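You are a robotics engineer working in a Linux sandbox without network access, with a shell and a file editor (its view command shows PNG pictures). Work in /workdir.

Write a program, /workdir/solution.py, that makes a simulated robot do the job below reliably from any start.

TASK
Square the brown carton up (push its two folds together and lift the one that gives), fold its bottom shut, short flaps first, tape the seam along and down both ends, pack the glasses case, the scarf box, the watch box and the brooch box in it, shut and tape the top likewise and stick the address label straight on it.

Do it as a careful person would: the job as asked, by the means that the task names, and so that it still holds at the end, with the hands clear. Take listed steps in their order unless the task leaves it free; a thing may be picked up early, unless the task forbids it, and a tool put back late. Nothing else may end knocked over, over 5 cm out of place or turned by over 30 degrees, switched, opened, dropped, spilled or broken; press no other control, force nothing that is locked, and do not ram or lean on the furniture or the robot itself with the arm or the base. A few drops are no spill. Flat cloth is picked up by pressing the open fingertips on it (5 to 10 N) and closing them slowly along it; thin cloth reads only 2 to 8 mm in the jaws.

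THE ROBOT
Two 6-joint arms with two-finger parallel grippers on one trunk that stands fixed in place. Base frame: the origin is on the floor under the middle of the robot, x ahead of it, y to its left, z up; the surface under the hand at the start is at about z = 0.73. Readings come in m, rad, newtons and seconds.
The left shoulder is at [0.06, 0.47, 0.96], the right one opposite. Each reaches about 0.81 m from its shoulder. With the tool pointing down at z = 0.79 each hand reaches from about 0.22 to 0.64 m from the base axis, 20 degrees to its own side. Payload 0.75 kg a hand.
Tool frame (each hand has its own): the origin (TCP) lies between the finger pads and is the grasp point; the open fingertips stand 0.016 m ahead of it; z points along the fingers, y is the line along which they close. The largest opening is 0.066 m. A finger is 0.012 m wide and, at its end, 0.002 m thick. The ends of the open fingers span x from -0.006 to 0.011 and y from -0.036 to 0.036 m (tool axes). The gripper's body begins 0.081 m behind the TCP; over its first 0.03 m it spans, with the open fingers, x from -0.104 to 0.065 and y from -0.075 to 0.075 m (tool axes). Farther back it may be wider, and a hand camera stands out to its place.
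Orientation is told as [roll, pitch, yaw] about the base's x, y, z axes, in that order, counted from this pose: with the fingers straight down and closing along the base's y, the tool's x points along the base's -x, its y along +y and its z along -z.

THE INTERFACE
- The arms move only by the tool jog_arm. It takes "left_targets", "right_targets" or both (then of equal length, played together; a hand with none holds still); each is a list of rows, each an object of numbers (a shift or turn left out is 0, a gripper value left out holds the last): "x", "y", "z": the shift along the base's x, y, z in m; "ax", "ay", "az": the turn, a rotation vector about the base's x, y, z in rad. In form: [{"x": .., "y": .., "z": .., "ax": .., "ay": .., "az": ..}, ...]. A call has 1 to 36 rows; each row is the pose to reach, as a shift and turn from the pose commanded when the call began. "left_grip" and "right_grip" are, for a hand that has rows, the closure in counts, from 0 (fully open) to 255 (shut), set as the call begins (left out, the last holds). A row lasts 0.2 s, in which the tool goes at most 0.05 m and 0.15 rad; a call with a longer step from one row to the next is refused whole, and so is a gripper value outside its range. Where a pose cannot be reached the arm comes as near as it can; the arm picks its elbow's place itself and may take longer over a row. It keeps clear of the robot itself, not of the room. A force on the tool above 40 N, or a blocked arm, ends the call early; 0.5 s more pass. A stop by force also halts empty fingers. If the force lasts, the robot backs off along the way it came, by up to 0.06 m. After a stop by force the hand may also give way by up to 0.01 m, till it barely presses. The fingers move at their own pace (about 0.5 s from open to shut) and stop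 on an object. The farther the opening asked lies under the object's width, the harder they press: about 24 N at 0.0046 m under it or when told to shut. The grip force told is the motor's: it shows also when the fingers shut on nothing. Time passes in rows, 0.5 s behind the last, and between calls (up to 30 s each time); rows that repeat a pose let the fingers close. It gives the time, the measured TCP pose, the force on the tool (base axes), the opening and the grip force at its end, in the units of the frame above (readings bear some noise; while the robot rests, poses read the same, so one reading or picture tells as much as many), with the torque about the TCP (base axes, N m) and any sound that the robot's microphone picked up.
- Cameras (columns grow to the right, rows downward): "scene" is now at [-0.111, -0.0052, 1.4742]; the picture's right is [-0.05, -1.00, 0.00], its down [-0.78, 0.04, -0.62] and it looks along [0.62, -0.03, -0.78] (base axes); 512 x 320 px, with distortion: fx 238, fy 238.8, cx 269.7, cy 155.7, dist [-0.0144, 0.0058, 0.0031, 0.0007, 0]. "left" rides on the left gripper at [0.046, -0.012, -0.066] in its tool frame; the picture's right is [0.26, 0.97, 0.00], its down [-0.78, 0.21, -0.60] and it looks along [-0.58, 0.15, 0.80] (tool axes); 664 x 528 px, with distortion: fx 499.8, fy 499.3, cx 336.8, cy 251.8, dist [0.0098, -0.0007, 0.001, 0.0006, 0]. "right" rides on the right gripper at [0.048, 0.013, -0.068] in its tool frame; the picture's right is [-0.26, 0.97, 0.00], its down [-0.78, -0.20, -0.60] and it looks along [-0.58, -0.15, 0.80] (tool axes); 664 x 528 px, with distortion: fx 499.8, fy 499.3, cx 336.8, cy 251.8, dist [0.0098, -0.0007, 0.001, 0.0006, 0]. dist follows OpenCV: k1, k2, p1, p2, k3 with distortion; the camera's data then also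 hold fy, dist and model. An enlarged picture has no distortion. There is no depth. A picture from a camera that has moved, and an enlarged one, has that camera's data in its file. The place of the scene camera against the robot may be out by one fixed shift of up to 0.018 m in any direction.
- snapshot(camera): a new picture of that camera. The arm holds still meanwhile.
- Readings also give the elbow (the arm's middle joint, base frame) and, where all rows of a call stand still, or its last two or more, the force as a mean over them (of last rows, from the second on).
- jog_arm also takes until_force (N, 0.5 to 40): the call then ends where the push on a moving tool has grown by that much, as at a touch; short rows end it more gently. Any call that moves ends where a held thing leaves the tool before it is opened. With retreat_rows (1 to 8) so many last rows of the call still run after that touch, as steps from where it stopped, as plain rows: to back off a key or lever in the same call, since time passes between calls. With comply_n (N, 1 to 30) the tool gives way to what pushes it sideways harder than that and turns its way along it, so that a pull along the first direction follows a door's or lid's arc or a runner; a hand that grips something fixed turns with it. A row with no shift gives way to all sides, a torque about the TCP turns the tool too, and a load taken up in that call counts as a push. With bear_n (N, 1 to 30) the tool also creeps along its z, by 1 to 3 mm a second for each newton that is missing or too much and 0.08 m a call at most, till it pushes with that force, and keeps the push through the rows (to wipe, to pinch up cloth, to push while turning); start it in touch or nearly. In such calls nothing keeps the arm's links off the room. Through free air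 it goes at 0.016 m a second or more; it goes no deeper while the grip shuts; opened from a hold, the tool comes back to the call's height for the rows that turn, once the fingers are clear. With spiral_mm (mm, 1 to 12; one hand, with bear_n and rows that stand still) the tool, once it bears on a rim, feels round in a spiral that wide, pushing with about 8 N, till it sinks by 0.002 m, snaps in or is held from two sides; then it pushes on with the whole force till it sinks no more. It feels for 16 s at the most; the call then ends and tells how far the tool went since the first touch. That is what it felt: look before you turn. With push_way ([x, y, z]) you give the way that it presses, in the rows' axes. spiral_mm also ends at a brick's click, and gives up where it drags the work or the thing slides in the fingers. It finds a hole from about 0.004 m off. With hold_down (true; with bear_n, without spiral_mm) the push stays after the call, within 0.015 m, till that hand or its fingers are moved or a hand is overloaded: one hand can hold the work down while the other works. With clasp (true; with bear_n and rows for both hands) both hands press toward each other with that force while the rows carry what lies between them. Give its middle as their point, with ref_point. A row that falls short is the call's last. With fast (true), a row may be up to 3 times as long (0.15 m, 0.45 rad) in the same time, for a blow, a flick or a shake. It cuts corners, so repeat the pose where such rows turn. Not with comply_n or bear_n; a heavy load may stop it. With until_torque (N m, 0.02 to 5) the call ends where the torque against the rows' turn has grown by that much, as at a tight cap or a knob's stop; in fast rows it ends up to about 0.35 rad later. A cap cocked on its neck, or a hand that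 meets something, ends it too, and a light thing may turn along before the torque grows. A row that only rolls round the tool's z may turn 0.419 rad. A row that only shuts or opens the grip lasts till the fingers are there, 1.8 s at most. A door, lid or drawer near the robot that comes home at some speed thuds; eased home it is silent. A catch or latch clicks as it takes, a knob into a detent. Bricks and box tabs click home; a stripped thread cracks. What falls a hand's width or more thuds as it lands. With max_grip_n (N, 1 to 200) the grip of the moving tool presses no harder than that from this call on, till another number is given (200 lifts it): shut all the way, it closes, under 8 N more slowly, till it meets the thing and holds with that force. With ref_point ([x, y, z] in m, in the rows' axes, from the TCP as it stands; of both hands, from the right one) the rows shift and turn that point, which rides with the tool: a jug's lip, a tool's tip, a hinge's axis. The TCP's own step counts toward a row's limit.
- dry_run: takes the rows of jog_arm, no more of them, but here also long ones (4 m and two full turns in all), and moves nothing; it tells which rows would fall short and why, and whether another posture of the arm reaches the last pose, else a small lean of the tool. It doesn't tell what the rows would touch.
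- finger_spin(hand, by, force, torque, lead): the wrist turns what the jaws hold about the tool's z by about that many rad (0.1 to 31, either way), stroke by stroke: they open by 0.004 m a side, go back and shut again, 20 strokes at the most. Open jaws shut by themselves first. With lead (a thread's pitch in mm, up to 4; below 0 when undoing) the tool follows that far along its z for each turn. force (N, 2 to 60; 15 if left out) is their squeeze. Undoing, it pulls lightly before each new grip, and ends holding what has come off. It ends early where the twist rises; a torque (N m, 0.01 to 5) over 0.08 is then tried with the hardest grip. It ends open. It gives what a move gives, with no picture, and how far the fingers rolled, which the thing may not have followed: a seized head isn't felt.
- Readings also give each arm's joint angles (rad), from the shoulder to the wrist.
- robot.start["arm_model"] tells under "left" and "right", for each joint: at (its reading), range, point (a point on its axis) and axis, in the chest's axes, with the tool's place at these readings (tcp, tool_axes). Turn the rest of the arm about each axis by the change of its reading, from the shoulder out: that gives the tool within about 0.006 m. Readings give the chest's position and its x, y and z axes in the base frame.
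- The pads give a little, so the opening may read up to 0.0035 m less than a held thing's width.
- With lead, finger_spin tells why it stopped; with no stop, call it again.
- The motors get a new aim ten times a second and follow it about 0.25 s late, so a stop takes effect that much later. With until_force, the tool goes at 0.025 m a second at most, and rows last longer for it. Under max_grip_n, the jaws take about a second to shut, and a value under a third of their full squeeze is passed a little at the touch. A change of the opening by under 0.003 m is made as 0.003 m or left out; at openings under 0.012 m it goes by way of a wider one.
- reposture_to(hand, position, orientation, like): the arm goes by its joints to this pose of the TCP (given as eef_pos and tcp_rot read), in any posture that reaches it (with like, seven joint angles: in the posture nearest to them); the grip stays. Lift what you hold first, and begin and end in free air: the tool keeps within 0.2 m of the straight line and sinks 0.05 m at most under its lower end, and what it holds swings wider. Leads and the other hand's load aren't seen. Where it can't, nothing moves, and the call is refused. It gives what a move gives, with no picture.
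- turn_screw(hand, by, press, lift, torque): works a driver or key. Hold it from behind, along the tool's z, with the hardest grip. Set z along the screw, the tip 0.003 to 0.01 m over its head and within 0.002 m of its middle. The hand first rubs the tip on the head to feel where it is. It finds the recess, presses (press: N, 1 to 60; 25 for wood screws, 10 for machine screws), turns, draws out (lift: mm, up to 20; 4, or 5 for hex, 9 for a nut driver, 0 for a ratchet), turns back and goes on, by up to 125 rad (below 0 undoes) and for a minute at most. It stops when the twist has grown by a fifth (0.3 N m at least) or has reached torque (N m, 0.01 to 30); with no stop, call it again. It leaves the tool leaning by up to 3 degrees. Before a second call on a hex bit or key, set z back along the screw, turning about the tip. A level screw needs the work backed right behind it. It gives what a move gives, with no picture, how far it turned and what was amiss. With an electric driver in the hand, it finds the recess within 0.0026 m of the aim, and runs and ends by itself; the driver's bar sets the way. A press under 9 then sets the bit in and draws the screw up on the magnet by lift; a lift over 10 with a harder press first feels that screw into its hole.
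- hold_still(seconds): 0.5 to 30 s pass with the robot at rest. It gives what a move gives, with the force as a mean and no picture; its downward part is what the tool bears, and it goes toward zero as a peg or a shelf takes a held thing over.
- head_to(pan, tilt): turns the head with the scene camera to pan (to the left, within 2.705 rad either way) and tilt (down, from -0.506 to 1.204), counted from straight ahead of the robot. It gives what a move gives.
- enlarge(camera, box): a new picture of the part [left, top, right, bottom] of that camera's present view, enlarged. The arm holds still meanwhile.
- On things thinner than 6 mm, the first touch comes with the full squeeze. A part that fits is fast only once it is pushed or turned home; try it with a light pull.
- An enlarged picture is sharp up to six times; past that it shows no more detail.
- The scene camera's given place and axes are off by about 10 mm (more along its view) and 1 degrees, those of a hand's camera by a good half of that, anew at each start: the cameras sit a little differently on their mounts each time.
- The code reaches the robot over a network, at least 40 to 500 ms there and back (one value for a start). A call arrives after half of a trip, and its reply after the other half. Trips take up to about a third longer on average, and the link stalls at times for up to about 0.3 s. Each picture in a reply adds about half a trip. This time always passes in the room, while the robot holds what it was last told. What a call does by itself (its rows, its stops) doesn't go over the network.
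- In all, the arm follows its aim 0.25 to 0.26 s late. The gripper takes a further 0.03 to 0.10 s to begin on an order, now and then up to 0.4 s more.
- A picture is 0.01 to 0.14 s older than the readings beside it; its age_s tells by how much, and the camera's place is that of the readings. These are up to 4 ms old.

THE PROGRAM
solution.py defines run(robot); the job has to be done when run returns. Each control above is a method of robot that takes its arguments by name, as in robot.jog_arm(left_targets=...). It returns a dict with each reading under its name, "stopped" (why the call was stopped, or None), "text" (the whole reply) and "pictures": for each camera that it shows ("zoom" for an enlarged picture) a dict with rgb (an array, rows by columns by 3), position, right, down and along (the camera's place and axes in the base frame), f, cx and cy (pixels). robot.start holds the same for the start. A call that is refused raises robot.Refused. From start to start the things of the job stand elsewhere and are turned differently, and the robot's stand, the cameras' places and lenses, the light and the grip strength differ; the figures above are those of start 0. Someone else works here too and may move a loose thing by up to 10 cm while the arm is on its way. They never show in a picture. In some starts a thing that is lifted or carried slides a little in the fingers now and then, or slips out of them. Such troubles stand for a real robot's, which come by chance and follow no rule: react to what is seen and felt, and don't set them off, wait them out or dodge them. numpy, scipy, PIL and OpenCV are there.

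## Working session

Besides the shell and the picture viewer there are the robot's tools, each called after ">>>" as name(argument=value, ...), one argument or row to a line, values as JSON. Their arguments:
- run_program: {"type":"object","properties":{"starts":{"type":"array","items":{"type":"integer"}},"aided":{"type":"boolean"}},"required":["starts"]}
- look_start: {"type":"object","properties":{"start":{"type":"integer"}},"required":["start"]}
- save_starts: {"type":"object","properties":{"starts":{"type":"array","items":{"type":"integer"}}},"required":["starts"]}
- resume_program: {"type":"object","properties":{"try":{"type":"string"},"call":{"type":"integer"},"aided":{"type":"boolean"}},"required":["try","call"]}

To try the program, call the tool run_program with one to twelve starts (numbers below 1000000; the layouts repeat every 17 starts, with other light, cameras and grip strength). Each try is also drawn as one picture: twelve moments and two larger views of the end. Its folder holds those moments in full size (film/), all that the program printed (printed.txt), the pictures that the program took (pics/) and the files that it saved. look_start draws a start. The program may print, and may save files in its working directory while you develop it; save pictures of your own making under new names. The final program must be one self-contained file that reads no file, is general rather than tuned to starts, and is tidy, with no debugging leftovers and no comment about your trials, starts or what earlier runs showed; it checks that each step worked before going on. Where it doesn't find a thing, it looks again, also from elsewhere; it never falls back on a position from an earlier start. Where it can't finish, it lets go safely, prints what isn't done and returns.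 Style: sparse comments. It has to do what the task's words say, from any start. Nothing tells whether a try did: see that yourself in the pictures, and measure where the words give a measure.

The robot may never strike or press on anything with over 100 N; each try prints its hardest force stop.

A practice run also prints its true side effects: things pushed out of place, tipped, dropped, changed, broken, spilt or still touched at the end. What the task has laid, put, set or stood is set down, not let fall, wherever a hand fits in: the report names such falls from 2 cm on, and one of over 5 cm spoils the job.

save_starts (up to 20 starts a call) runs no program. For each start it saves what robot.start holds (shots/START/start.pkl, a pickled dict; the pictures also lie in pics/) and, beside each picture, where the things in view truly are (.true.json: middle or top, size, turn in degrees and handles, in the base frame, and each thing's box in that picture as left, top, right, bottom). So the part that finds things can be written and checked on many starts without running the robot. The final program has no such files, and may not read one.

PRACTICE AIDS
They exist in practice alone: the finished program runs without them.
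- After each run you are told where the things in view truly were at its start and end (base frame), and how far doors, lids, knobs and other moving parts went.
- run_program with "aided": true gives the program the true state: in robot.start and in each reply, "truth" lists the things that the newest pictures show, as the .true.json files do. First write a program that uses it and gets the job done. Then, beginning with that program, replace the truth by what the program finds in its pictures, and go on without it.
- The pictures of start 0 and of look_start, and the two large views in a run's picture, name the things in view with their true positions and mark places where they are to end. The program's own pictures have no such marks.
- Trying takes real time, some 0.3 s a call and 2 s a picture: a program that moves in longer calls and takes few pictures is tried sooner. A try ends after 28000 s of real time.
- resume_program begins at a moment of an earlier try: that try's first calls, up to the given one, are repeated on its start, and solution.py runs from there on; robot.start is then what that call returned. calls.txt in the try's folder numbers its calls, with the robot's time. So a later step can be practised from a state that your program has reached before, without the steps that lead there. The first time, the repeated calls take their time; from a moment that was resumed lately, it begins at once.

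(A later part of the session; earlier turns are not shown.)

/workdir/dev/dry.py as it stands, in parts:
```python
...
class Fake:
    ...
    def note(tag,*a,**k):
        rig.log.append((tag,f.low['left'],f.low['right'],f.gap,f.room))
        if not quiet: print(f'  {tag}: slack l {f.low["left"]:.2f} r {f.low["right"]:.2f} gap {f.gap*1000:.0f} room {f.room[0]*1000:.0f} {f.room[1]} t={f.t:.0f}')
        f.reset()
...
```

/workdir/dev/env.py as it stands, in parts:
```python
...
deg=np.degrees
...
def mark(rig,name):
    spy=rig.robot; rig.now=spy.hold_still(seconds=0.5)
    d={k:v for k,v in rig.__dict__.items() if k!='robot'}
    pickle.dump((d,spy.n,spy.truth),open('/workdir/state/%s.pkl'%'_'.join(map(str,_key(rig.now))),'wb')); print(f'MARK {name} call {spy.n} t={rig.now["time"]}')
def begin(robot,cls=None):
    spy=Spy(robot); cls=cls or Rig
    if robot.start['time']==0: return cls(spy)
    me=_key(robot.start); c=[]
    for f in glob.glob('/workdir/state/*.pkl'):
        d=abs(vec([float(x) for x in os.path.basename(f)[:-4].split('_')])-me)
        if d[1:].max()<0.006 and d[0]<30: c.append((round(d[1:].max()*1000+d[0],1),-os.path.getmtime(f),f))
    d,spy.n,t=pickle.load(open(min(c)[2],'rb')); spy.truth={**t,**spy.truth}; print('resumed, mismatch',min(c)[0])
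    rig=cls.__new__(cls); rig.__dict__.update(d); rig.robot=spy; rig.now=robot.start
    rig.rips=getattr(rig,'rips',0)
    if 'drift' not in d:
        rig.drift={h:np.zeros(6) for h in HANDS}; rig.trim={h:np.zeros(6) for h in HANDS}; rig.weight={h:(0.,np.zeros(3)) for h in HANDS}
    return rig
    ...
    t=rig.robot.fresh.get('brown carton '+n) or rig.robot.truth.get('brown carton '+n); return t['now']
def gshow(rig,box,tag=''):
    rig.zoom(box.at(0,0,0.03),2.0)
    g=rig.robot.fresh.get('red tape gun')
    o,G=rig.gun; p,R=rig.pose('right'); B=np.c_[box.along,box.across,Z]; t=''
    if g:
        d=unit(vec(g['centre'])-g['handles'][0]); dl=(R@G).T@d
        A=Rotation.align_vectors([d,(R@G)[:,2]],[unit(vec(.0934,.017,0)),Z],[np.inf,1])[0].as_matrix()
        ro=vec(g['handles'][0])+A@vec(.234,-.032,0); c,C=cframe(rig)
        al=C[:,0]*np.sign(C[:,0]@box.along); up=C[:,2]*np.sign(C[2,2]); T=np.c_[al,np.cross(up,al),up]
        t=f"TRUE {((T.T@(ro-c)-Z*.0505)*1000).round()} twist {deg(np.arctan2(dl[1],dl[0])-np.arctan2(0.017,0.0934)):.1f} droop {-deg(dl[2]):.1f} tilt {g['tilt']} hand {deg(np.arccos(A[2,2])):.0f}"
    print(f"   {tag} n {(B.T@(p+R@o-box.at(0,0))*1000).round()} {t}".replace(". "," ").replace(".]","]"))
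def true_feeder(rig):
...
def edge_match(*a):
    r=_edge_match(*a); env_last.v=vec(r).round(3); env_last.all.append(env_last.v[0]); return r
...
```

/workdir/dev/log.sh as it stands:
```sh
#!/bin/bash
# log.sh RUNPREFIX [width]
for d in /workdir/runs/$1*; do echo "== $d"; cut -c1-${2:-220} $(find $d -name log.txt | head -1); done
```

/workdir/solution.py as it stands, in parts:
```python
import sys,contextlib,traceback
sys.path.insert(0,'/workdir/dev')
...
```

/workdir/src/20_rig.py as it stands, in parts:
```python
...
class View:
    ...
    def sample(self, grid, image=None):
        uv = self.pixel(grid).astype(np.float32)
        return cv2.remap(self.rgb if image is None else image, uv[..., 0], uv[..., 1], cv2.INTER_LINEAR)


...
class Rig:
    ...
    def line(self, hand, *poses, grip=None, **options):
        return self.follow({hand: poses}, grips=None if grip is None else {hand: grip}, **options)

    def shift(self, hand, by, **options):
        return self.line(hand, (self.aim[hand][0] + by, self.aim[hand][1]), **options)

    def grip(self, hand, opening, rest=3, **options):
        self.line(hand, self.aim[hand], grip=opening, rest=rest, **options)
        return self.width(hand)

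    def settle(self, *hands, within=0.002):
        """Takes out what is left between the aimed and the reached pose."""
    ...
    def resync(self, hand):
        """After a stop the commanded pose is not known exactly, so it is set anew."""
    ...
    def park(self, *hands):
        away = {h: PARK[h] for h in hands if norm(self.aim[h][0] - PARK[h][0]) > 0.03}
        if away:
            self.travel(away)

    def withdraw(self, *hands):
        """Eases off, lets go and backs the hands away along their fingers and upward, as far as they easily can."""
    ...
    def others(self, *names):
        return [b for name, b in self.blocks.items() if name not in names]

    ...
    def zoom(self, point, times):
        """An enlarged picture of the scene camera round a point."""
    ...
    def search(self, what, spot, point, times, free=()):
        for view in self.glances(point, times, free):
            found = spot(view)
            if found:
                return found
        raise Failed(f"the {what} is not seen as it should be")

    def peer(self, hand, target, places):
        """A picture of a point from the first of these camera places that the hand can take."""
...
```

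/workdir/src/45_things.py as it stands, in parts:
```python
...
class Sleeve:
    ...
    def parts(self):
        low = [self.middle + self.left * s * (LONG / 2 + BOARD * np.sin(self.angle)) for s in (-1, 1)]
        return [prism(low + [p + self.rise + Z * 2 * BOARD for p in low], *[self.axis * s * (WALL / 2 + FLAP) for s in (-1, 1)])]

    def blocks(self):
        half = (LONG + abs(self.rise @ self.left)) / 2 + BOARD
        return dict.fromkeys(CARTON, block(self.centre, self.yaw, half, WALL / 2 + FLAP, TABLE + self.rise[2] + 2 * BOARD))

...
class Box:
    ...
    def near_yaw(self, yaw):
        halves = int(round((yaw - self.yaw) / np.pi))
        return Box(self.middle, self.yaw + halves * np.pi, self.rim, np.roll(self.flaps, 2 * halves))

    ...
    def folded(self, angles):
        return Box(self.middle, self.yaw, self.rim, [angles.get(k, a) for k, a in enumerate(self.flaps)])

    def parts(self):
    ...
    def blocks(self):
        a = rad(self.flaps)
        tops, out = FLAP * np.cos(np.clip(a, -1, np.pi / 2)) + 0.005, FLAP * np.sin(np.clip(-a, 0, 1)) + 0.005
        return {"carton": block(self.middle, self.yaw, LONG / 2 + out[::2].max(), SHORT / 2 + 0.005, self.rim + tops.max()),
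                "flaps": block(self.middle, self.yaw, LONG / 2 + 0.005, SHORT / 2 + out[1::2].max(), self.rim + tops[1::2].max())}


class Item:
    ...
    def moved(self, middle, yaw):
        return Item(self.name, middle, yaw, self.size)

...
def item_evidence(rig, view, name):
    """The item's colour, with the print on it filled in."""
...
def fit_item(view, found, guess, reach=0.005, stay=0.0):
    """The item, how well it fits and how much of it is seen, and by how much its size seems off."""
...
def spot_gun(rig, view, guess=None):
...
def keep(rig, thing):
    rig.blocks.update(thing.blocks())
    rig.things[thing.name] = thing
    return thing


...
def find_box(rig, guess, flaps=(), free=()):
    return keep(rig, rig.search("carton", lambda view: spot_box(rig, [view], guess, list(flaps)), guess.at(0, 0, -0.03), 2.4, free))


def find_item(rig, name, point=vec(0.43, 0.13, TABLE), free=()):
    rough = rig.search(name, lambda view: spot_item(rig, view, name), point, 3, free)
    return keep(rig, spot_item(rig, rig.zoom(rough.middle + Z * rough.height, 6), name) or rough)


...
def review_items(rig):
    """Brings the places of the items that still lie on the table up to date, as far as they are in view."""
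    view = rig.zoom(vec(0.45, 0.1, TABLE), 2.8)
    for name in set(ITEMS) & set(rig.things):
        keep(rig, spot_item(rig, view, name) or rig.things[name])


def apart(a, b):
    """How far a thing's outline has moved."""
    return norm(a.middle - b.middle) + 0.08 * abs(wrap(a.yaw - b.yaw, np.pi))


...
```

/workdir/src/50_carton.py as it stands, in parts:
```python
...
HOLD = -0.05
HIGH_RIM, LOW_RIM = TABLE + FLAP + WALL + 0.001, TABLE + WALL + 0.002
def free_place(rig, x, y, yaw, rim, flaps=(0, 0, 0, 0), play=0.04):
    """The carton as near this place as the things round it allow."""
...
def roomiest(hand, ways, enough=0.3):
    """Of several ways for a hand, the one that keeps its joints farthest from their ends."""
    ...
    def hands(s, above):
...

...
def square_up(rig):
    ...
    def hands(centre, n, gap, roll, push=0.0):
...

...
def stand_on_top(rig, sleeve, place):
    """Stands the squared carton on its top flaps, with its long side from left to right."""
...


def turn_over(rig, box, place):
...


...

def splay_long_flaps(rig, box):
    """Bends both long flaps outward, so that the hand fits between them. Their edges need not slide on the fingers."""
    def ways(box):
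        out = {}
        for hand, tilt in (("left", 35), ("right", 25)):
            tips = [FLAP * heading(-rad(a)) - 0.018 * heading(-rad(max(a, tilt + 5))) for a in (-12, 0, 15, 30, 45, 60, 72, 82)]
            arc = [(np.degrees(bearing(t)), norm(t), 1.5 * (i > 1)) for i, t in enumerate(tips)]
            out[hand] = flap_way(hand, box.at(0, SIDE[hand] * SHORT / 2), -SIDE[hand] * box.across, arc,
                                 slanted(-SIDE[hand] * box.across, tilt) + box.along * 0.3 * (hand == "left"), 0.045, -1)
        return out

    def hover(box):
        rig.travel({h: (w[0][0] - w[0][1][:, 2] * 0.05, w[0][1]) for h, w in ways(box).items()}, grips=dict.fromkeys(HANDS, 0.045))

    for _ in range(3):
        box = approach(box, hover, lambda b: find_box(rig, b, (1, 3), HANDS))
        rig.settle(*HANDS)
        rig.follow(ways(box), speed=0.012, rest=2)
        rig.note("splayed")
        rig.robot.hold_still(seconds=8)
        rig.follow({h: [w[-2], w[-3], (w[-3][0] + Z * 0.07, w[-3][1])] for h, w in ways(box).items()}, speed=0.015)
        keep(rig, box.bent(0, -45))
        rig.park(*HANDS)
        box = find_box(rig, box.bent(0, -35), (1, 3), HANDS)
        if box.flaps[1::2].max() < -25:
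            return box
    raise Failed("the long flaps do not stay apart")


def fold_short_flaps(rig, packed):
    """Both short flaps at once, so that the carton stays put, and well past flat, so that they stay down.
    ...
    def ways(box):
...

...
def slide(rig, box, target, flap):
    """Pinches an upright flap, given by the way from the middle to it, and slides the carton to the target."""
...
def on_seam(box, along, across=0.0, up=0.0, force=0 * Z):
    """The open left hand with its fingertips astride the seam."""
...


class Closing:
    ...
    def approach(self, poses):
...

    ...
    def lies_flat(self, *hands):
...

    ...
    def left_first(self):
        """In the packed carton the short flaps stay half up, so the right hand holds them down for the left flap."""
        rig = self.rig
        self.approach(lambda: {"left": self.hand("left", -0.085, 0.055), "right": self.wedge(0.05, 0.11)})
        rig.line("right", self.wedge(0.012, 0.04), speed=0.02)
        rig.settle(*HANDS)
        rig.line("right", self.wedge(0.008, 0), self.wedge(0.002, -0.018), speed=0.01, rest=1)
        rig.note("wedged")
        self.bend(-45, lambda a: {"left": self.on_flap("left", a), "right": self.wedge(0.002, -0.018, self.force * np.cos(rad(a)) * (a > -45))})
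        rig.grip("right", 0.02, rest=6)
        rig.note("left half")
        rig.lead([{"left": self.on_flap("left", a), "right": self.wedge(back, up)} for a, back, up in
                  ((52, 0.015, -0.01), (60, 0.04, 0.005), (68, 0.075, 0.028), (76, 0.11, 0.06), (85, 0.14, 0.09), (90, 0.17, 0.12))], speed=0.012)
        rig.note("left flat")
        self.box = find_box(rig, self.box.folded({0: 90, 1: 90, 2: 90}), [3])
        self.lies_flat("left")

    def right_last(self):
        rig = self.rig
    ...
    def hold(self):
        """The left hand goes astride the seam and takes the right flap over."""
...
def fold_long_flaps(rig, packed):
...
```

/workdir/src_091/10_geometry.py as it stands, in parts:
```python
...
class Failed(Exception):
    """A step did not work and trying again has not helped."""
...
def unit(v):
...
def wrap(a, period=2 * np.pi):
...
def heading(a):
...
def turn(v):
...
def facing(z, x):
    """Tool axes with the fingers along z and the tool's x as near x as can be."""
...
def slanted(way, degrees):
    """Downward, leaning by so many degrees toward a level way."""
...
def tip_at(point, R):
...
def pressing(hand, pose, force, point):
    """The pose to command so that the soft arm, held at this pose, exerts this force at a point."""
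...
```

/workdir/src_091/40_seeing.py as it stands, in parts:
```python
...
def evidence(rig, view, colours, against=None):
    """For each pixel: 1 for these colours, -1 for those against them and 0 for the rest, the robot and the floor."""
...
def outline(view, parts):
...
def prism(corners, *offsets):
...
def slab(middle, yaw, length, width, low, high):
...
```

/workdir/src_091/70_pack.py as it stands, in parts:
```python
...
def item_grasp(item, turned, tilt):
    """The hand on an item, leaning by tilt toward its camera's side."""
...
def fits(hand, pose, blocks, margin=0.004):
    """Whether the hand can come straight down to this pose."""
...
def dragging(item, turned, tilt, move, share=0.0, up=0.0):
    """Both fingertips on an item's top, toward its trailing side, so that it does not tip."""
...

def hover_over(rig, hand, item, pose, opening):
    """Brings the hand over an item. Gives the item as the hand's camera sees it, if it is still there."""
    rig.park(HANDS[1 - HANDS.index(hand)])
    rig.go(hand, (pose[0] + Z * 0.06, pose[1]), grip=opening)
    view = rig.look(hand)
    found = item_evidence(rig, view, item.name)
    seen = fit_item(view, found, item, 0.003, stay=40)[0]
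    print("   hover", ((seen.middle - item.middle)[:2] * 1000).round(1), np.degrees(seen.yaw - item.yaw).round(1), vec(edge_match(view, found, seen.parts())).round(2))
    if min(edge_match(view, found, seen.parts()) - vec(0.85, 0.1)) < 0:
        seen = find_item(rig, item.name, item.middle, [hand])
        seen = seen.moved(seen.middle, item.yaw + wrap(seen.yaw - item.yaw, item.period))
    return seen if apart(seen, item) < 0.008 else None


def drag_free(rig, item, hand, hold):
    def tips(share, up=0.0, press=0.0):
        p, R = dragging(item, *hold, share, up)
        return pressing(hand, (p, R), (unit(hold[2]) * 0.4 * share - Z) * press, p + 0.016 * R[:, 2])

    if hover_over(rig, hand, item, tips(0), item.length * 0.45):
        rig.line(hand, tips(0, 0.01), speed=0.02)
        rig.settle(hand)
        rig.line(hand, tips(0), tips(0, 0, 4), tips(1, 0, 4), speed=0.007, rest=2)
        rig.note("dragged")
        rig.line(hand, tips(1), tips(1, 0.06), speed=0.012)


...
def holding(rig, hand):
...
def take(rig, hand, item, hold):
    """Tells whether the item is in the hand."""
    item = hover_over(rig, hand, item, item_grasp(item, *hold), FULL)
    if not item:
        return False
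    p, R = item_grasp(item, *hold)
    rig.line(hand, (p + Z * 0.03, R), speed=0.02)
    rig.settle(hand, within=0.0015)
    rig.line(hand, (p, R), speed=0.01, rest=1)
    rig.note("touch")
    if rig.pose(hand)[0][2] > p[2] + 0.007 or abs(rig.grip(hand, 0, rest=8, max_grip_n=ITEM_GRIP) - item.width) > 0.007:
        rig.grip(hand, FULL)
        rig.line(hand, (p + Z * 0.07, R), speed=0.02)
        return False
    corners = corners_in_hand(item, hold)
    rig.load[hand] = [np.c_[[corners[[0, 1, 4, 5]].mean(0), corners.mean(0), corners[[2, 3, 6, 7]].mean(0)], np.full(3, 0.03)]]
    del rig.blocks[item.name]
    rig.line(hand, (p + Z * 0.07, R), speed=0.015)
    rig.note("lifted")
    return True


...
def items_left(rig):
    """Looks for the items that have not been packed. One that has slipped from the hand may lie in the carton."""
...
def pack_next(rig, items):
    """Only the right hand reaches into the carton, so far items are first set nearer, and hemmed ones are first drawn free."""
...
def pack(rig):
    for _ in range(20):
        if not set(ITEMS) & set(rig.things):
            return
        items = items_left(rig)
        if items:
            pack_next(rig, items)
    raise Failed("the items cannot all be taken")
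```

```bash
cd /workdir; python - <<'E'
def sub(path, old, new):
    s=open(path).read(); assert s.count(old)==1, (path, old[:60], s.count(old)); open(path,'w').write(s.replace(old,new))
sub('src/50_carton.py','''        self.box = find_box(rig, self.box.folded({0: 90, 1: 90, 2: 90}), [3])
        self.lies_flat("left")
''','''        self.lies_flat("left")
        self.box = find_box(rig, self.box.folded({0: 90, 1: 90, 2: 90}), [3])
''')
E
cat > src/60_tape.py <<'E'


# Taping

GUN_GRIP, GUN_MIDDLE, GUN_WEIGHT, GUN_DROOP = vec(-0.2, 0.037, -0.0115), vec(-0.12, 0.05, 0), 3.0, rad(42)
GUN_BALLS = vec((0, 0, 0, 0.03), (-0.05, 0.02, 0, 0.03), (-0.106, 0.061, 0, 0.06), (-0.2, 0.037, 0, 0.022), (-0.28, 0.037, 0, 0.022))
GUN_STRIP = np.vstack([GUN_ROLLER, prism([(-0.105, 0.009, 0)], Z * 0.024, -Z * 0.024)])
STEEP, SHALLOW = 75, 50
END, TOP = LONG / 2 + BOARD + ROLLER, BOARD + ROLLER


def hold_gun(rig, origin, axes):
    rig.gun = origin, axes
    rig.load["right"] = [np.c_[origin + GUN_BALLS[:, :3] @ axes.T, GUN_BALLS[:, 3]]]
    rig.weight["right"] = GUN_WEIGHT, origin + axes @ GUN_MIDDLE


def slipped(hold, roll=0.0, droop=0.0, aside=0.0, rock=0.0):
    """The gun's origin and axes in the hand after it has turned about the grip and slid."""
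    origin, axes = hold
    turned = axes @ turn(vec(roll, droop, rock))
    return origin + axes @ (GUN_GRIP + Z * aside) - turned @ GUN_GRIP, turned


def gun_way(gun):
    """The hand on the gun's handle, from lying flat to raised about the nose, and lifted off."""
    point, nose = gun.origin + rz(gun.yaw) @ GUN_GRIP, gun.origin + rz(gun.yaw) @ vec(0.005, 0, -0.029)
    points = [nose + turn(heading(gun.yaw + np.pi / 2) * rad(a)) @ (point - nose) for a in (0, 7, 15, 25, 35, 45)]
    return roomiest("right", [[(p, rz(gun.yaw + rad(skew) + np.pi) @ DOWN) for p in points + [points[-1] + Z * 0.04]]
                              for skew in (0, -4, 4, -8, 8)], 0.12)


def fetch_gun(rig):
    """In a light grip the gun's nose stays down as the handle is raised, until the handle rests against the gripper's body."""
    def hover(gun):
        p, R = gun_way(gun)[0]
        rig.go("right", (p + Z * 0.09, R), grip=0.055)

    def find(gun):
        return keep(rig, rig.search("tape gun", lambda view: spot_gun(rig, view, gun) or spot_gun(rig, view), gun.middle, 3.2, ["right"]))

    def take(way):
        p, R = way[0]
        rig.line("right", (p + Z * 0.035, R), speed=0.02)
        rig.settle("right")
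        rig.line("right", way[0], speed=0.01)
        if abs(rig.grip("right", 0, rest=6, max_grip_n=12) - 0.021) > 0.006:
            raise Failed("the jaws are not on the handle")
        rig.weight["right"] = GUN_WEIGHT / 2, np.zeros(3)
        rig.line("right", *way[1:-1], (way[-2][0] + Z * 0.008, R), speed=0.012)
        rig.grip("right", 0, rest=6, max_grip_n=200)
        axes = (ry(-GUN_DROOP) @ DOWN @ rz(np.pi)).T
        hold_gun(rig, *slipped((axes @ -GUN_GRIP, axes), aside=0.009))
        rig.line("right", way[-1], speed=0.02)
        if not holding(rig, "right"):
            raise Failed("the tape gun has left the hand")

    for _ in range(4):
        gun = approach(rig.things["tape gun"], hover, find)
        rig.home = rig.home or gun
        try:
            return take(gun_way(gun))
        except Failed as trouble:
            print("Taking the tape gun again:", trouble)
            rig.gun = None
            rig.withdraw("right")
    raise Failed("the tape gun cannot be taken")


def put_gun_back(rig):
    """Sets the sunken nose down first and lays the handle down round it."""
    way = gun_way(keep(rig, rig.home))[::-1]
    rig.go("right", way[0], pace=0.6)
    rig.line("right", way[1], speed=0.01)
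    rig.weight["right"] = 0.0, np.zeros(3)
    rig.line("right", *way[2:], speed=0.01, rest=1, max_grip_n=12)
    rig.grip("right", 0.05, max_grip_n=200)
    rig.load["right"], rig.gun = (), None
    rig.shift("right", Z * 0.08, speed=0.02)


def beside_seam(box, up=0.0, press=0.0):
    """The open left hand with both fingertips on the left flap, out of the gun's way."""
    way = unit(box.along * 0.3 - box.across)
    point = box.at(-0.005, 0.062, BOARD + 0.004 + up)
    return pressing("left", tip_at(point, facing(slanted(way, 50), way)), -Z * press, point)


class Taping:
    """Rolls tape up the far end, along the seam and down the near end. The left hand holds the flaps until the tape does."""

    def __init__(self, rig, astride):
        self.rig, self.box, self.astride = rig, rig.things["carton"].near_yaw(0), astride
        self.aside, self.force, self.rock = 0.0, 1.0, 0.0

    def pose(self, along, up, pitch=STEEP, ahead=0.0, press=0.0):
        """The roller on the seam's line and the gun's nose down by pitch.

        The gun leans so that its load holds it against the gripper, and its handle rocks in the jaws under that load."""
        box = self.box
        push = (box.along * ahead - Z * press) * self.force
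        gun = facing(0.012 * push - box.across, box.along * np.cos(rad(pitch)) - Z * np.sin(rad(pitch)))
        torque = np.cross(gun @ GUN_GRIP, push) + np.cross(gun @ (GUN_GRIP - GUN_MIDDLE), Z * GUN_WEIGHT)
        self.rock = rad(1.2 + 8 * torque @ gun[:, 2])
        origin, axes = slipped(self.rig.gun, rock=self.rock)
        point, R = box.at(along, self.aside, up), gun @ axes.T
        return pressing("right", (point - R @ origin, R), push, point)

    def roll(self, *steps, speed=0.006, **options):
        self.rig.line("right", *[self.pose(*s) for s in steps], speed=speed, swing=0.06, **options)

    def where(self):
        p, R = self.rig.pose("right")
        return (p + R @ slipped(self.rig.gun, rock=self.rock)[0] - self.box.at(0, 0)) @ rz(self.box.yaw)

    def picture(self):
        """A layer that shows how the gun sits in the hand. Where tape may lie on the carton, its colour tells nothing."""
        def shape(x):
            origin, axes = slipped(hold, *x, rock)
            return [p + (origin + part @ axes.T) @ R.T for part in (GUN_ROLL, GUN_HANDLE, GUN_STRIP)]

        rig, box = self.rig, self.box
        if not holding(rig, "right"):
            raise Failed("the tape gun has left the hand")
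        (p, R), hold, rock = rig.pose("right"), rig.gun, self.rock
        view = rig.zoom(p + R @ (hold[0] + hold[1] @ vec(-0.11, 0.04, 0)), 3.6)
        strip = outline(view, [slab(box.middle, box.yaw, LONG + 0.012, 0.052, box.rim - 0.05, box.rim + BOARD)])
        return view, evidence(rig, view, ["red", "tape"]) - strip * evidence(rig, view, ["tape"], []), shape

    def fit_hold(self, layers, spread):
        for reach in (1, 3):
            x = fit(layers, np.zeros(3), vec(spread) * reach, 22, stay=60)
            match, seen = edge_match(*layers[-1][:2], layers[-1][2](x)[:1])
            print(f"   hold {np.degrees(x[:2]).round(1)} {x[2] * 1000:.1f} match {match:.2f} {seen:.2f}")  #dev
            if match > 0.7 and seen > 0.15:
                hold_gun(self.rig, *slipped(self.rig.gun, *x))
                return True
        return False

    def look(self):
        self.box = find_box(self.rig, self.box)
        self.fit_hold([self.picture()], (0.002, 0.025, 0.0003))
        gshow(self)

    def arrive(self):
        for along in (0.12, 0.1, 0.13):
            layers = []
            for pitch in (SHALLOW, STEEP):
                self.rig.go("right", self.pose(along, 0.09, pitch), pace=0.6)
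                layers.append(self.picture())
            if self.fit_hold(layers, (0.07, 0.06, 0.007)):
                self.box = find_box(self.rig, self.box)
                return
        raise Failed("the tape gun is not seen in the hand")

    def far_end(self):
        self.roll((END + 0.018, 0.04), (END + 0.018, -0.026), speed=0.012)
        self.rig.settle("right")
        gshow(self, "before")
        self.roll((END, -0.026), (END, -0.026, STEEP, -2.5), speed=0.005, rest=1)
        gshow(self, "on")
        self.roll((END, -0.006, STEEP, -2.5), (END, TOP - 0.004, STEEP, -1), (END - 0.008, TOP + 0.012), (0.112, TOP + 0.012), speed=0.005)

    def bear(self, along):
        """Presses the roller on the top, and learns from where it comes to rest how far it is from the hand."""
        for _ in range(5):
            self.roll((along, TOP, STEEP, 0, 5), rest=1)
            miss = np.clip(self.where()[2] - TOP, -0.008, 0.008)
            origin, axes = self.rig.gun
            hold_gun(self.rig, origin - self.rig.pose("right")[1][2] * miss, axes)
            print(f"   give {miss * 1000:.1f}", end="")  #dev
            if abs(miss) < 0.002:
                return

    def make_way(self):
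        rig, box = self.rig, self.box
        if self.astride:
            rig.line("left", on_seam(box, HOLD), on_seam(box, HOLD - 0.01, 0.02, 0.03), on_seam(box, HOLD - 0.03, 0.1, 0.05), speed=0.02)
        self.astride = False
        rig.go("left", beside_seam(box, 0.04), grip=FULL)
        rig.settle("left")
        rig.line("left", beside_seam(box), beside_seam(box, 0, 9), speed=0.01)

    def seam(self):
        """Tells whether it got to the end. The roller is eased and set right wherever it has run off the line."""
        stops, rips = (0.11, 0.075, 0.03, -0.02, -0.075, -0.125), self.rig.rips
        for here, there in zip(stops, stops[1:]):
            self.bear(here)
            self.look()
            if abs(self.where()[1] - self.aside) > 0.004:
                self.roll((here, TOP), (here, TOP + 0.003), rest=1)
                self.rig.settle("right")
                self.roll((here, TOP), (here, TOP, STEEP, 0, 5))
            if self.astride and there < 0:
                if self.rig.rips == rips:
                    self.roll((here, TOP), (here, TOP + 0.08))
                    return False
                self.make_way()
            self.roll((there, TOP, STEEP, 0, 5))
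        return True

    def near_end(self):
        """The roller runs off the edge, is pushed against the wall and rolled down it. There the blade cuts."""
        gshow(self, "edge")
        self.roll((-END + 0.004, TOP - 0.002, STEEP, 0, 2), (-END - 0.012, 0.012))
        self.rig.settle("right")
        self.look()
        self.roll((-END - 0.014, 0, SHALLOW), (-END - 0.014, -0.016, SHALLOW), speed=0.012)
        self.rig.settle("right")
        gshow(self, "before")
        self.roll((-END, -0.016, SHALLOW), (-END, -0.016, SHALLOW, 1.5), speed=0.005, rest=1)
        gshow(self, "on")
        self.roll((-END, -0.032, SHALLOW, 1.5), speed=0.005, rest=1)
        gshow(self, "down")
        self.roll((-END, -0.032, SHALLOW), (-END - 0.04, -0.025, SHALLOW), (-END - 0.05, 0.06, SHALLOW), speed=0.012)

    def strip(self):
        self.arrive()
        self.far_end()
        if self.seam():
            self.near_end()


def taped(rig, view, middles, first, second):
    """Which of these spots show tape, in a patch that is spanned by two ways."""
    steps = np.linspace(-1, 1, 5)
    spots = vec([[middle + first * a + second * b for a in steps for b in steps] for middle in middles])
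    shares = view.sample(spots, evidence(rig, view, ["tape"], ["carton", "table"])).mean(1)
    print("   cells", shares.round(1))  #dev
    return shares > 0.2


def seam_taped(rig, box):
    """Which stretches of the seam, from the near end on, show tape."""
    return taped(rig, rig.zoom(box.at(-0.02, 0), 3.2), [box.at(a, 0, BOARD) for a in np.linspace(-0.108, 0.108, 10)],
                 box.along * 0.005, box.across * 0.012)


def end_taped(rig, box, end):
    """The far end is out of the scene camera's view, so the right hand goes and looks."""
    spot = box.at(end * (LONG / 2 + BOARD), 0, -0.02)
    if end < 0:
        view = rig.zoom(spot, 3.2)
    else:
        view = rig.peer("right", spot, [box.at(*at) for at in ((0.21, 0, 0.12), (0.19, -0.03, 0.14), (0.19, -0.08, 0.13), (0.17, -0.04, 0.15))])
    return view is None or taped(rig, view, [spot], Z * 0.01, box.across * 0.012)[0]


def tape_seam(rig, astride):
    """Lays a strip, and another over it as long as a bare spot shows."""
    taping = Taping(rig, astride)
    if not astride:
        taping.make_way()
    for taping.aside, taping.force in ((0, 1), (0, 1.3), (0.005, 1.3), (-0.005, 1.3)):
        if not rig.gun:
            fetch_gun(rig)
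        mark(rig, "gun")
        taping.strip()
        rig.go("right", gun_way(rig.home)[-1], pace=0.6)
        box = taping.box = find_box(rig, taping.box)
        if not taping.astride and seam_taped(rig, box).all() and end_taped(rig, box, -1):
            put_gun_back(rig)
            if end_taped(rig, box, 1):
                rig.line("left", beside_seam(box), beside_seam(box, 0.05))
                rig.home = None
                return
    raise Failed("the tape does not cover the seam and both ends")
E
cat > src/90_job.py <<'E'


# The job. Each step begins by looking, so that it can be done again after a hitch.


def stand(rig):
    review_items(rig)
    if isinstance(rig.things["carton"], Sleeve):
        square_up(rig)
        stand_on_top(rig, rig.things["carton"], free_place(rig, 0.41, -0.18, 90, HIGH_RIM).middle)


def swing_bottom(rig):
    rig.park("left")
    slide(rig, rig.things["carton"].near_yaw(rad(125)), free_place(rig, 0.4, -0.17, 158, HIGH_RIM, play=0.015), (0, 1))


def swing_top(rig):
    rig.park("left")
    slide(rig, rig.things["carton"].near_yaw(0), free_place(rig, 0.4, -0.17, -22, LOW_RIM, play=0.015), (-1, 0))


def seal(rig, packed):
    box = rig.things["carton"].near_yaw(0)
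    held = box.flaps.min() > 80 and seam_taped(rig, find_box(rig, box, free=HANDS)).sum() > 3
    if not held:
        fold_long_flaps(rig, packed)
    tape_seam(rig, not held)
    rig.park(*HANDS)
    rig.note("taped", 3)


def turn_up(rig):
    review_items(rig)
    if rig.things["carton"].rim > LOW_RIM:
        turn_over(rig, rig.things["carton"].near_yaw(0), free_place(rig, 0.42, -0.21, -5, LOW_RIM))


STEPS = [("find the things", take_stock),
         ("square the carton up", square_up),
         ("stand it on its top", stand),
         ("fold the bottom's short flaps", lambda rig: fold_short_flaps(rig, False)),
         ("turn it for taping", swing_bottom),
         ("shut and tape the bottom", lambda rig: seal(rig, False)),
         ("turn it upright", turn_up),
         ("spread the top's long flaps", splay_long_flaps),
         ("pack the four things", pack),
         ("turn it for taping", swing_top),
         ("fold the top's short flaps", lambda rig: fold_short_flaps(rig, True)),
         ("shut and tape the top", lambda rig: seal(rig, True)),
         ("stick the label on", stick_label)]


def make_safe(rig):
    """Lays the tape gun back, lets go of the rest and parks the hands."""
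    if rig.gun and holding(rig, "right"):
        with contextlib.suppress(Failed):
            rig.resync("right")
            rig.shift("right", Z * 0.05 if rig.aim["right"][0][2] < 1.1 else 0 * Z, speed=0.015)
        with contextlib.suppress(Failed):
            put_gun_back(rig)
    rig.gun = None
    for hand in HANDS[::-1]:
        with contextlib.suppress(Failed):
            rig.withdraw(hand)


def attempt(rig, step):
    for _ in range(3):
        try:
            step(rig)
            return True
        except (Failed, rig.robot.Refused) as trouble:
            print("Trouble:", trouble)
            print([f"{f.name}:{f.lineno}" for f in __import__("traceback").extract_tb(trouble.__traceback__)[1:]])  #dev
            rig.note("trouble")
            make_safe(rig)
    return False


def run(robot):
    rig = Rig(robot)
    for n, (_, step) in enumerate(STEPS):
        if not attempt(rig, step):
            print("Not done:", "; ".join(name for name, _ in STEPS[n:]))
            return
    print("The carton is packed, taped and labelled.")
E
python - <<'E'
def sub(path, old, new):
    s=open(path).read(); assert s.count(old)==1, (path, old[:60], s.count(old)); open(path,'w').write(s.replace(old,new))
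sub('src/50_carton.py','def splay_long_flaps(rig, box):','def splay_long_flaps(rig):')
sub('src/50_carton.py','''        box = approach(box, hover, lambda b: find_box(rig, b, (1, 3), HANDS))
''','''        box = approach(rig.things["carton"].near_yaw(0), hover, lambda b: find_box(rig, b, (1, 3), HANDS))
''')
sub('src/50_carton.py','''        if box.flaps[1::2].max() < -25:
            return box
''','''        if box.flaps[1::2].max() < -25:
            return
''')
# pack
sub('src/70_pack.py','''def hover_over(rig, hand, item, pose, opening):
    """Brings the hand over an item. Gives the item as the hand's camera sees it, if it is still there."""
    rig.park(HANDS[1 - HANDS.index(hand)])
    rig.go(hand, (pose[0] + Z * 0.06, pose[1]), grip=opening)
    view = rig.look(hand)
    found = item_evidence(rig, view, item.name)
    seen = fit_item(view, found, item, 0.003, stay=40)[0]
    print("   hover", ((seen.middle - item.middle)[:2] * 1000).round(1), np.degrees(seen.yaw - item.yaw).round(1), vec(edge_match(view, found, seen.parts())).round(2))
    if min(edge_match(view, found, seen.parts()) - vec(0.85, 0.1)) < 0:
        seen = find_item(rig, item.name, item.middle, [hand])
        seen = seen.moved(seen.middle, item.yaw + wrap(seen.yaw - item.yaw, item.period))
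    return seen if apart(seen, item) < 0.008 else None
''','''def hover_over(rig, hand, item, grasp, opening):
    """Brings the hand over an item. Gives the item as the hand's camera sees it, if the grasp still fits there."""
    rig.park(HANDS[1 - HANDS.index(hand)])
    for _ in range(3):
        p, R = grasp(item)
        rig.go(hand, (p + Z * 0.06, R), grip=opening)
        view = rig.look(hand)
        found = item_evidence(rig, view, item.name)
        seen = fit_item(view, found, item, 0.003, stay=40)[0]
        print("   hover", ((seen.middle - item.middle)[:2] * 1000).round(1), np.degrees(seen.yaw - item.yaw).round(1), vec(edge_match(view, found, seen.parts())).round(2))  #dev
        if min(edge_match(view, found, seen.parts()) - vec(0.85, 0.1)) < 0:
            seen = find_item(rig, item.name, item.middle, [hand])
            seen = seen.moved(seen.middle, item.yaw + wrap(seen.yaw - item.yaw, item.period))
        if apart(keep(rig, seen), item) < 0.008:
            return seen
        if seen.size != item.size or not fits(hand, grasp(seen), rig.others("table", item.name), 0):
            break
        item = seen
    rig.park(hand)
    return None
''')
sub('src/70_pack.py','''    if hover_over(rig, hand, item, tips(0), item.length * 0.45):
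''','''    item = hover_over(rig, hand, item, lambda seen: dragging(seen, *hold), item.length * 0.45)
    if item:
''')
sub('src/70_pack.py','item = hover_over(rig, hand, item, item_grasp(item, *hold), FULL)','item = hover_over(rig, hand, item, lambda seen: item_grasp(seen, *hold), FULL)')
sub('src/70_pack.py','''        rig.line(hand, (p + Z * 0.07, R), speed=0.02)
        return False
''','''        rig.line(hand, (p + Z * 0.07, R), speed=0.02)
        rig.park(hand)
        return False
''')
sub('src/70_pack.py','''    for _ in range(20):
        if not set(ITEMS) & set(rig.things):
            return
        items = items_left(rig)
        if items:
            pack_next(rig, items)
''','''    for _ in range(20):
        items = items_left(rig)
        if not items:
            return
        try:
            pack_next(rig, items)
        except Failed as trouble:
            print("Packing on:", trouble)
            rig.note("trouble")
            rig.withdraw(*HANDS)
''')
s=open('src/70_pack.py').read()
import re
s=re.sub(r'(\n +print\("(pack|relay|drag|slide)".*)',r'\1  #dev',s); open('src/70_pack.py','w').write(s)
s=open('src/80_label.py').read()
s=re.sub(r'(\n +print\("(skew|label)".*)',r'\1  #dev',s); s=re.sub(r'\n +mark\(rig, "label hangs"\)\n +rig.peer\("right".*\n +lshow\(rig, "hangs"\)','',s); open('src/80_label.py','w').write(s)
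s=open('dev/env.py').read()
s=s.replace("def gshow(rig,box,tag=''):\n","def gshow(tp,tag=''):\n    rig,box=tp.rig,tp.box\n").replace("n {(B.T@(p+R@o-box.at(0,0))*1000).round()}","n {(tp.where()*1000).round()} rock {deg(tp.rock):.1f}")
s=s.replace("    rig.rips=getattr(rig,'rips',0)\n","    rig.rips=getattr(rig,'rips',0); rig.home=getattr(rig,'home',None)\n")
open('dev/env.py','w').write(s)
E
cat > dev/job.py <<'E'
from env import *
import env,traceback
VERBOSE=0
def run(robot,upto=99,stage=None):
    rig=begin(robot); rig.verbose=VERBOSE; rig.showfit=0; rig.blocks.update(ROOM)
    if stage is not None: rig.stage=stage
    for i,(name,step) in enumerate(env.STEPS[:upto]):
        if i<getattr(rig,'stage',0): continue
        t=time.process_time()
        if not attempt(rig,step): print('FAILED',name); return
        rig.stage=i+1; mark(rig,f'{i}:{name.replace(" ","_")} cpu {time.process_time()-t:.0f}')
E
cat > dev/step.py <<'E'
from env import *
def run(robot):
    rig=begin(robot); rig.verbose=0; rig.showfit=0
    hold_gun(rig,*rig.gun)
    tape_seam(rig,True); rig.park(*HANDS); rig.note('taped',3)
E
cat solution.py; cd dev; python -c "import env"
```

```text
import sys,contextlib,traceback
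sys.path.insert(0,'/workdir/dev')
def run(robot):
    with open('log.txt','w',buffering=1) as f, contextlib.redirect_stdout(f):
        try:
            import step
            step.run(robot)
        except Exception: print('CRASH',traceback.format_exc()[-900:])
    L=open('log.txt').read().splitlines()
    print(*[l[:250] for l in ([l for l in L if l.startswith('MARK')][-1:]+[l for l in L if l.startswith(('FAILED','CRASH','label '))])],sep='\n')
```

>>> resume_program(
  try="093_start0",
  call=169,
  aided=true,
)

```text
start 0: the program ran to its end; ended at 704 s after 265 calls; force stops 0; side effects: carton is still touched; carton back is still touched; carton left is still touched; carton back bottom is still touched; tape gun is still touched; picture: runs/096_start0/film.png
truly, at the start (base frame, m): brown carton middle [0.343, -0.168, 0.732], turned -78.0 degrees; glasses case middle [0.329, 0.08, 0.748], turned -64.0 degrees; brown carton inside top [0.299, -0.177, 0.818], turned -78.0 degrees; scarf box middle [0.525, -0.018, 0.745], turned -105.0 degrees; watch box middle [0.261, 0.271, 0.75], turned 139.0 degrees; brooch box middle [0.442, 0.182, 0.744], turned 65.0 degrees; address label middle [0.556, 0.183, 0.805], turned -104.0 degrees; brown carton back top flap middle [0.47, -0.315, 0.742], turned to 0.0 degrees (shut 90.0, open 0.0); brown carton back wall middle [0.378, -0.334, 0.742], turned to 178.0 degrees (shut 90.0, open 0.0); brown carton front top flap middle [0.435, -0.148, 0.732], turned to 0.0 degrees (shut 90.0, open 0.0); brown carton left top flap middle [0.424, -0.115, 0.739], turned to 0.0 degrees (shut 90.0, open 0.0); brown carton left wall middle [0.336, -0.134, 0.739], turned to 2.0 degrees (shut 90.0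, open 0.0); brown carton back bottom flap middle [0.286, -0.353, 0.742], turned to 0.0 degrees (shut 90.0, open 0.0); red tape gun middle [0.486, -0.506, 0.759], turned 17.0 degrees; brown carton front bottom flap middle [0.251, -0.187, 0.732], turned to 0.0 degrees (shut 90.0, open 0.0); brown carton left bottom flap middle [0.248, -0.152, 0.739], turned to 0.0 degrees (shut 90.0, open 0.0)
truly, at the end (base frame, m): brown carton middle [0.268, -0.162, 0.866], turned -39.0 degrees; glasses case middle [0.329, 0.08, 0.748], turned -64.0 degrees; brown carton inside top [0.323, -0.095, 0.911], turned -39.0 degrees; scarf box middle [0.527, -0.018, 0.745], turned -104.0 degrees; watch box middle [0.261, 0.271, 0.75], turned 139.0 degrees; brooch box middle [0.442, 0.182, 0.744], turned 65.0 degrees; address label middle [0.556, 0.183, 0.805], turned -104.0 degrees; brown carton right bottom flap middle [0.386, -0.145, 0.913], turned to 90.1 degrees (shut 90.0, open 0.0); brown carton back bottom flap middle [0.353, -0.063, 0.917], turned to 90.3 degrees (shut 90.0, open 0.0); brown carton back wall middle [0.38, -0.03, 0.866], turned to 91.4 degrees (shut 90.0, open 0.0); brown carton right wall middle [0.419, -0.173, 0.866], turned to 88.6 degrees (shut 90.0, open 0.0); red tape gun middle [0.397, -0.187, 1.001], turned -45.0 degrees; brown carton front bottom flap middle [0.295, -0.128, 0.917], turned to 90.1 degrees (shut 90.0, open 0.0); brown carton left bottom flap middle [0.263, -0.047, 0.913], turned to 90.0 degrees (shut 90.0, open 0.0); brown carton left wall middle [0.23, -0.019, 0.866], turned to 88.6 degrees (shut 90.0, open 0.0); brown carton front top flap middle [0.267, -0.162, 0.773], turned to -0.9 degrees (shut 90.0, open 0.0)
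truly, parts that move: brown carton back top flap turns from 90 (shut) to 0 (open) degrees: 0 at the start, -0.2 to 5.9 on the way, 5.9 at the end; brown carton back wall turns from 90 (shut) to 0 (open) degrees: 178 at the start, 91.2 to 178 on the way, 91.4 at the end; brown carton front top flap turns from 90 (shut) to 0 (open) degrees: 0 at the start, -0.9 to 3.3 on the way, -0.9 at the end; brown carton left top flap turns from 90 (shut) to 0 (open) degrees: 0 at the start, 0 to 0 on the way, 0 at the end; brown carton left wall turns from 90 (shut) to 0 (open) degrees: 2 at the start, 2 to 88.8 on the way, 88.6 at the end; brown carton back bottom flap turns from 90 (shut) to 0 (open) degrees: 0 at the start, 0 to 90.3 on the way, 90.3 at the end; brown carton front bottom flap turns from 90 (shut) to 0 (open) degrees: 0 at the start, 0 to 90.3 on the way, 90.1 at the end; brown carton left bottom flap turns from 90 (shut) to 0 (open) degrees: 0 at the start, 0 to 90.1 on the way, 90 at the end
MARK gun call 381 t=626.4
CRASH src/60_tape.py", line 220, in strip
```

```bash
cd /workdir; dev/log.sh 096 170
```

```text
== /workdir/runs/096_start0
resumed, mismatch 0.1
MARK gun call 170 t=310.4
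   hold [-8.1 -8.3] 9.8 match 0.92 0.61
   before n [153  -0 -26] rock 0.4 TRUE [144  -0 -20] twist -3.9 droop -1.0 tilt 90 hand 89
   [181]>> heard: rip
   on n [134   0 -24] rock 4.5 TRUE [138  12 -18] twist 3.5 droop 3.1 tilt 94 hand 93
   [184]>> heard: rip
   give -4.4   give 0.4   hold [0. 2.] 0.1 match 0.97 0.58
    n [109   5  16] rock 1.0 TRUE [113   7  16] twist 0.2 droop 0.2 tilt 96 hand 95
   [192]>> heard: rip
   give -0.3   hold [0. 1.] 0.1 match 0.95 0.53
    n [81 -3 16] rock 1.0 TRUE [86 -3 16] twist 0.2 droop 0.1 tilt 94 hand 94
   [197]>> heard: rip
   give -0.6   hold [-0.  -0.1] 0.1 match 0.92 0.42
    n [36 -5 16] rock 1.0 TRUE [42 -5 16] twist 0.6 droop 0.2 tilt 93 hand 93
   [202]>> heard: rip
   [207]>> heard: rip
   give -0.1   hold [-0. -1.] 0.1 match 0.93 0.35
    n [-13  -7  16] rock 1.0 TRUE [-9 -7 16] twist 0.0 droop 0.9 tilt 93 hand 93
   [214]>> heard: rip, rip
   give -0.2   hold [-0.  -0.2] 0.1 match 0.95 0.28
    n [-70  -6  16] rock 1.0 TRUE [-65  -8  16] twist 0.3 droop 0.3 tilt 93 hand 93
   [221]>> heard: rip
   edge n [-118   -5   15] rock 1.0 TRUE [-115  -11   16] twist -0.3 droop -0.5 tilt 93 hand 92
   hold [-0.  -0.2] 0.1 match 0.93 0.23
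    n [-145   -0   13] rock 0.4 TRUE [-138   -6   14] twist 0.0 droop -0.5 tilt 90 hand 90
   before n [-149   -1  -15] rock -0.3 TRUE [-151   -9  -25] twist -4.6 droop 0.3 tilt 94 hand 90
   [232]>> heard: snap, rip
   on n [-136    2  -15] rock -2.4 TRUE [-141  -36  -24] twist -6.3 droop -7.9 tilt 96 hand 86
   [234]>> heard: snap
   down n [-138    7  -20] rock -2.4 TRUE [-139  -37  -26] twist -5.2 droop -8.6 tilt 96 hand 86
   cells [1. 1. 1. 1. 1. 1. 1. 1. 1. 1.]
   cells [-0.2]
MARK gun call 242 t=413.4
   hold [-1.   0.1] 4.6 match 0.77 0.59
   before n [153   3 -25] rock 0.4 TRUE [141 -11 -34] twist -3.8 droop -4.4 tilt 92 hand 86
   [254]>> heard: rip
   on n [142   2 -22] rock 5.7 TRUE [137 -14 -32] twist 2.6 droop -4.7 tilt 90 hand 85
   [256]>> heard: rip
   [257]>> heard: rip
   give 8.0   give 2.4   give 1.0   hold [ 0.  -1.5] 0.1 match 0.93 0.60
    n [107  -5  16] rock 1.2 TRUE [109 -17  16] twist 0.1 droop -3.0 tilt 94 hand 89
   [266]>> heard: rip
   give -0.4   hold [-0.  -0.2] 0.1 match 0.92 0.55
    n [82 -7 16] rock 1.2 TRUE [ 83 -18  16] twist -0.3 droop -2.6 tilt 96 hand 91
   [272]>> heard: rip
   [273]>> heard: rip
   give 0.8   hold [-0.  -0.1] 0.0 match 0.93 0.53
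    n [37 -7 16] rock 1.2 TRUE [ 37 -19  16] twist -0.5 droop -2.9 tilt 96 hand 91
   [280]>> heard: rip
   give -0.8   hold [-0.  -0.2] 0.0 match 0.95 0.37
    n [-14  -6  16] rock 1.2 TRUE [-15 -20  16] twist -0.7 droop -2.4 tilt 96 hand 91
   [287]>> heard: rip, rip
   give -0.6   hold [ 0.  -0.2] 0.1 match 0.95 0.28
    n [-70  -5  16] rock 1.2 TRUE [-71 -20  16] twist -0.8 droop -2.4 tilt 97 hand 92
   [294]>> heard: rip
   edge n [-128  -11    7] rock 1.2 TRUE [-132  -27    6] twist -1.6 droop -2.4 tilt 95 hand 91
   hold [-0.   0.4] 0.1 match 0.87 0.26
    n [-147    2   12] rock 0.4 TRUE [-150  -15   12] twist -2.1 droop -2.6 tilt 93 hand 88
   before n [-150   -1  -17] rock -0.3 TRUE [-158  -20  -22] twist -4.8 droop -2.9 tilt 98 hand 88
   on n [-136   -0  -17] rock -3.0 TRUE [-141  -24  -20] twist -6.3 droop -4.0 tilt 99 hand 87
   [305]>> heard: snap
   down n [-135    4  -25] rock -3.0 TRUE [-139  -21  -28] twist -6.1 droop -4.1 tilt 100 hand 88
   cells [1. 1. 1. 1. 1. 1. 1. 1. 1. 1.]
   cells [-0.2]
MARK gun call 313 t=522.1
   hold [-3.6 -0.9] 2.4 match 0.77 0.66
   before n [155   5 -26] rock 0.4 TRUE [140 -12 -30] twist -4.7 droop -4.9 tilt 91 hand 86
   [323]>> heard: rip
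   on n [143   5 -27] rock 5.7 TRUE [137 -14 -31] twist 2.7 droop -5.3 tilt 90 hand 84
   [325]>> heard: rip
   [326]>> heard: rip
   give 5.7   give 0.7   hold [ 0.  -1.1] 0.1 match 0.93 0.63
    n [109  -0  16] rock 1.2 TRUE [109 -16  15] twist -0.6 droop -3.7 tilt 95 hand 90
   [334]>> heard: rip
   give 0.3   hold [ 0.  -0.2] 0.1 match 0.91 0.59
    n [79 -3 16] rock 1.2 TRUE [ 72 -19  16] twist -2.5 droop -3.4 tilt 96 hand 90
   [342]>> heard: rip
   give -0.4   hold [-0.   0.5] 0.1 match 0.93 0.56
    n [36 -1 16] rock 1.2 TRUE [ 30 -18  15] twist -2.1 droop -3.5 tilt 97 hand 91
   [349]>> heard: rip, rip
   give 0.2   hold [0.  0.5] 0.1 match 0.97 0.40
    n [-14   2  16] rock 1.2 TRUE [-24 -19  16] twist -3.1 droop -4.2 tilt 96 hand 91
   [354]>> heard: rip
   give -1.2   hold [-0. -0.] 0.0 match 0.96 0.33
    n [-68  -4  16] rock 1.2 TRUE [-75 -26  16] twist -2.3 droop -4.3 tilt 95 hand 89
   [360]>> heard: rip
   [361]>> heard: rip
   edge n [-127   -8    7] rock 1.2 TRUE [-142  -30    8] twist -4.3 droop -4.3 tilt 94 hand 89
   hold [-0.  -0.3] 0.1 match 0.86 0.27
    n [-146    4   13] rock 0.4 TRUE [-157  -18   13] twist -4.0 droop -4.2 tilt 92 hand 86
   before n [-150    4  -18] rock -0.3 TRUE [-160  -19  -23] twist -4.7 droop -4.0 tilt 99 hand 87
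   on n [-136    6  -16] rock -3.0 TRUE [-141  -22  -19] twist -5.9 droop -5.2 tilt 101 hand 87
   [373]>> heard: snap
   down n [-135    8  -24] rock -3.0 TRUE [-143  -21  -30] twist -6.7 droop -5.3 tilt 101 hand 87
   cells [1. 1. 1. 1. 1. 1. 1. 1. 1. 1.]
   cells [-0.2]
MARK gun call 381 t=626.4
   hold [-2.6 -0.3] 3.4 match 0.80 0.71
   before n [155  -4 -24] rock 0.4 TRUE [141 -20 -27] twist -4.5 droop -4.5 tilt 92 hand 86
   [393]>> heard: rip
   on n [146  -8 -23] rock 5.7 TRUE [139 -25 -26] twist 1.6 droop -5.1 tilt 89 hand 84
   [395]>> heard: rip
   [396]>> heard: rip
   give -8.0   give -8.0   give -8.0   give -8.0   give -8.0   hold [-0.  -1.9] 0.1 match 0.69 0.44
   hold [-0.  -2.1] 0.2 match 0.69 0.44
    n [132 -11  12] rock 1.2 TRUE [138 -33 -33] twist 0.6 droop -5.6 tilt 92 hand 86
   [406]>> heard: rip
   give -8.0   give -8.0   give -8.0   [413]>> heard: snap
   give -7.6   give -7.5   hold [ 0.  -3.5] 0.2 match 0.80 0.30
    n [125 -12  16] rock 1.2 TRUE [143 -24 -65] twist 3.3 droop -3.1 tilt 90 hand 87
   give -8.0   give -2.2   give -1.1   hold [-0.   0.5] 0.1 match 0.79 0.15
    n [113 -15  16] rock 1.2 TRUE [150 -23 -74] twist 6.8 droop -3.7 tilt 95 hand 90
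   [434]>> stopped in row 4 (right hand): the arm was blocked; the commanded pose is now the measured one
     F [-4.0, 3.7, -0.1] [2.0, -7.7, -0.1] qL [0.81, 0.929, 0.0, 0.738, 0.714, 1.037, 2.07] qR [1.061, -0.066, 0.0, 2.026, -1.347, 0.565, 1.141]
CRASH src/60_tape.py", line 220, in strip
    if self.seam():
       ~~~~~~~~~^^
  File "/workdir/src/60_tape.py", line 193, in seam
    self.roll((here, TOP), (here, TOP, STEEP, 0, 5))
    ~~~~~~~~~^^^^^^^^^^^^^^^^^^^^^^^^^^^^^^^^^^^^^^^
  File "/workdir/src/60_tape.py", line 110, in roll
    self.rig.line("right", *[self.pose(*s) for s in steps], speed=speed, swing=0.06, **options)
    ~~~~~~~~~~~~~^^^^^^^^^^^^^^^^^^^^^^^^^^^^^^^^^^^^^^^^^^^^^^^^^^^^^^^^^^^^^^^^^^^^^^^^^^^^^^
  File "/workdir/src/20_rig.py", line 147, in line
    return self.follow({hand: poses}, grips=None if grip is None else {hand: grip}, **options)
           ~~~~~~~~~~~^^^^^^^^^^^^^^^^^^^^^^^^^^^^^^^^^^^^^^^^^^^^^^^^^^^^^^^^^^^^^^^^^^^^^^^^
  File "/workdir/src/20_rig.py", line 137, in follow
    raise Failed(why)
env.Failed: stopped in row 4 (right hand): the arm was blocked; the commanded pose is now the measured one
```

```bash
cd /workdir; ls runs/096_start0/pics | grep png | head -44 | tr '\n' ' '; grep -n enlarge runs/096_start0/calls.txt | awk '$0~/:2[0-4][0-9] /{printf "%s ",$1}'
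```

```text
206_zoom.png 208_zoom.png 209_zoom.png 214_zoom.png 216_zoom.png 221_zoom.png 222_zoom.png 223_zoom.png 229_zoom.png 230_zoom.png 231_zoom.png 234_zoom.png 235_zoom.png 236_zoom.png 245_zoom.png 246_zoom.png 247_zoom.png 253_zoom.png 254_zoom.png 255_zoom.png 259_zoom.png 261_zoom.png 262_zoom.png 263_zoom.png 269_zoom.png 271_zoom.png 273_zoom.png 278_zoom.png 279_zoom.png 280_zoom.png 284_zoom.png 286_zoom.png 287_zoom.png 293_zoom.png 295_zoom.png 300_zoom.png 301_zoom.png 302_zoom.png 309_zoom.png 310_zoom.png 311_zoom.png 316_zoom.png 317_zoom.png 318_zoom.png 200:200 201:201 209:209 210:210 211:211 216:216 217:217 218:218 222:222 224:224 225:225 226:226 231:231 233:233 235:235 239:239 240:240 241:241 245:245 247:247 248:248 
```

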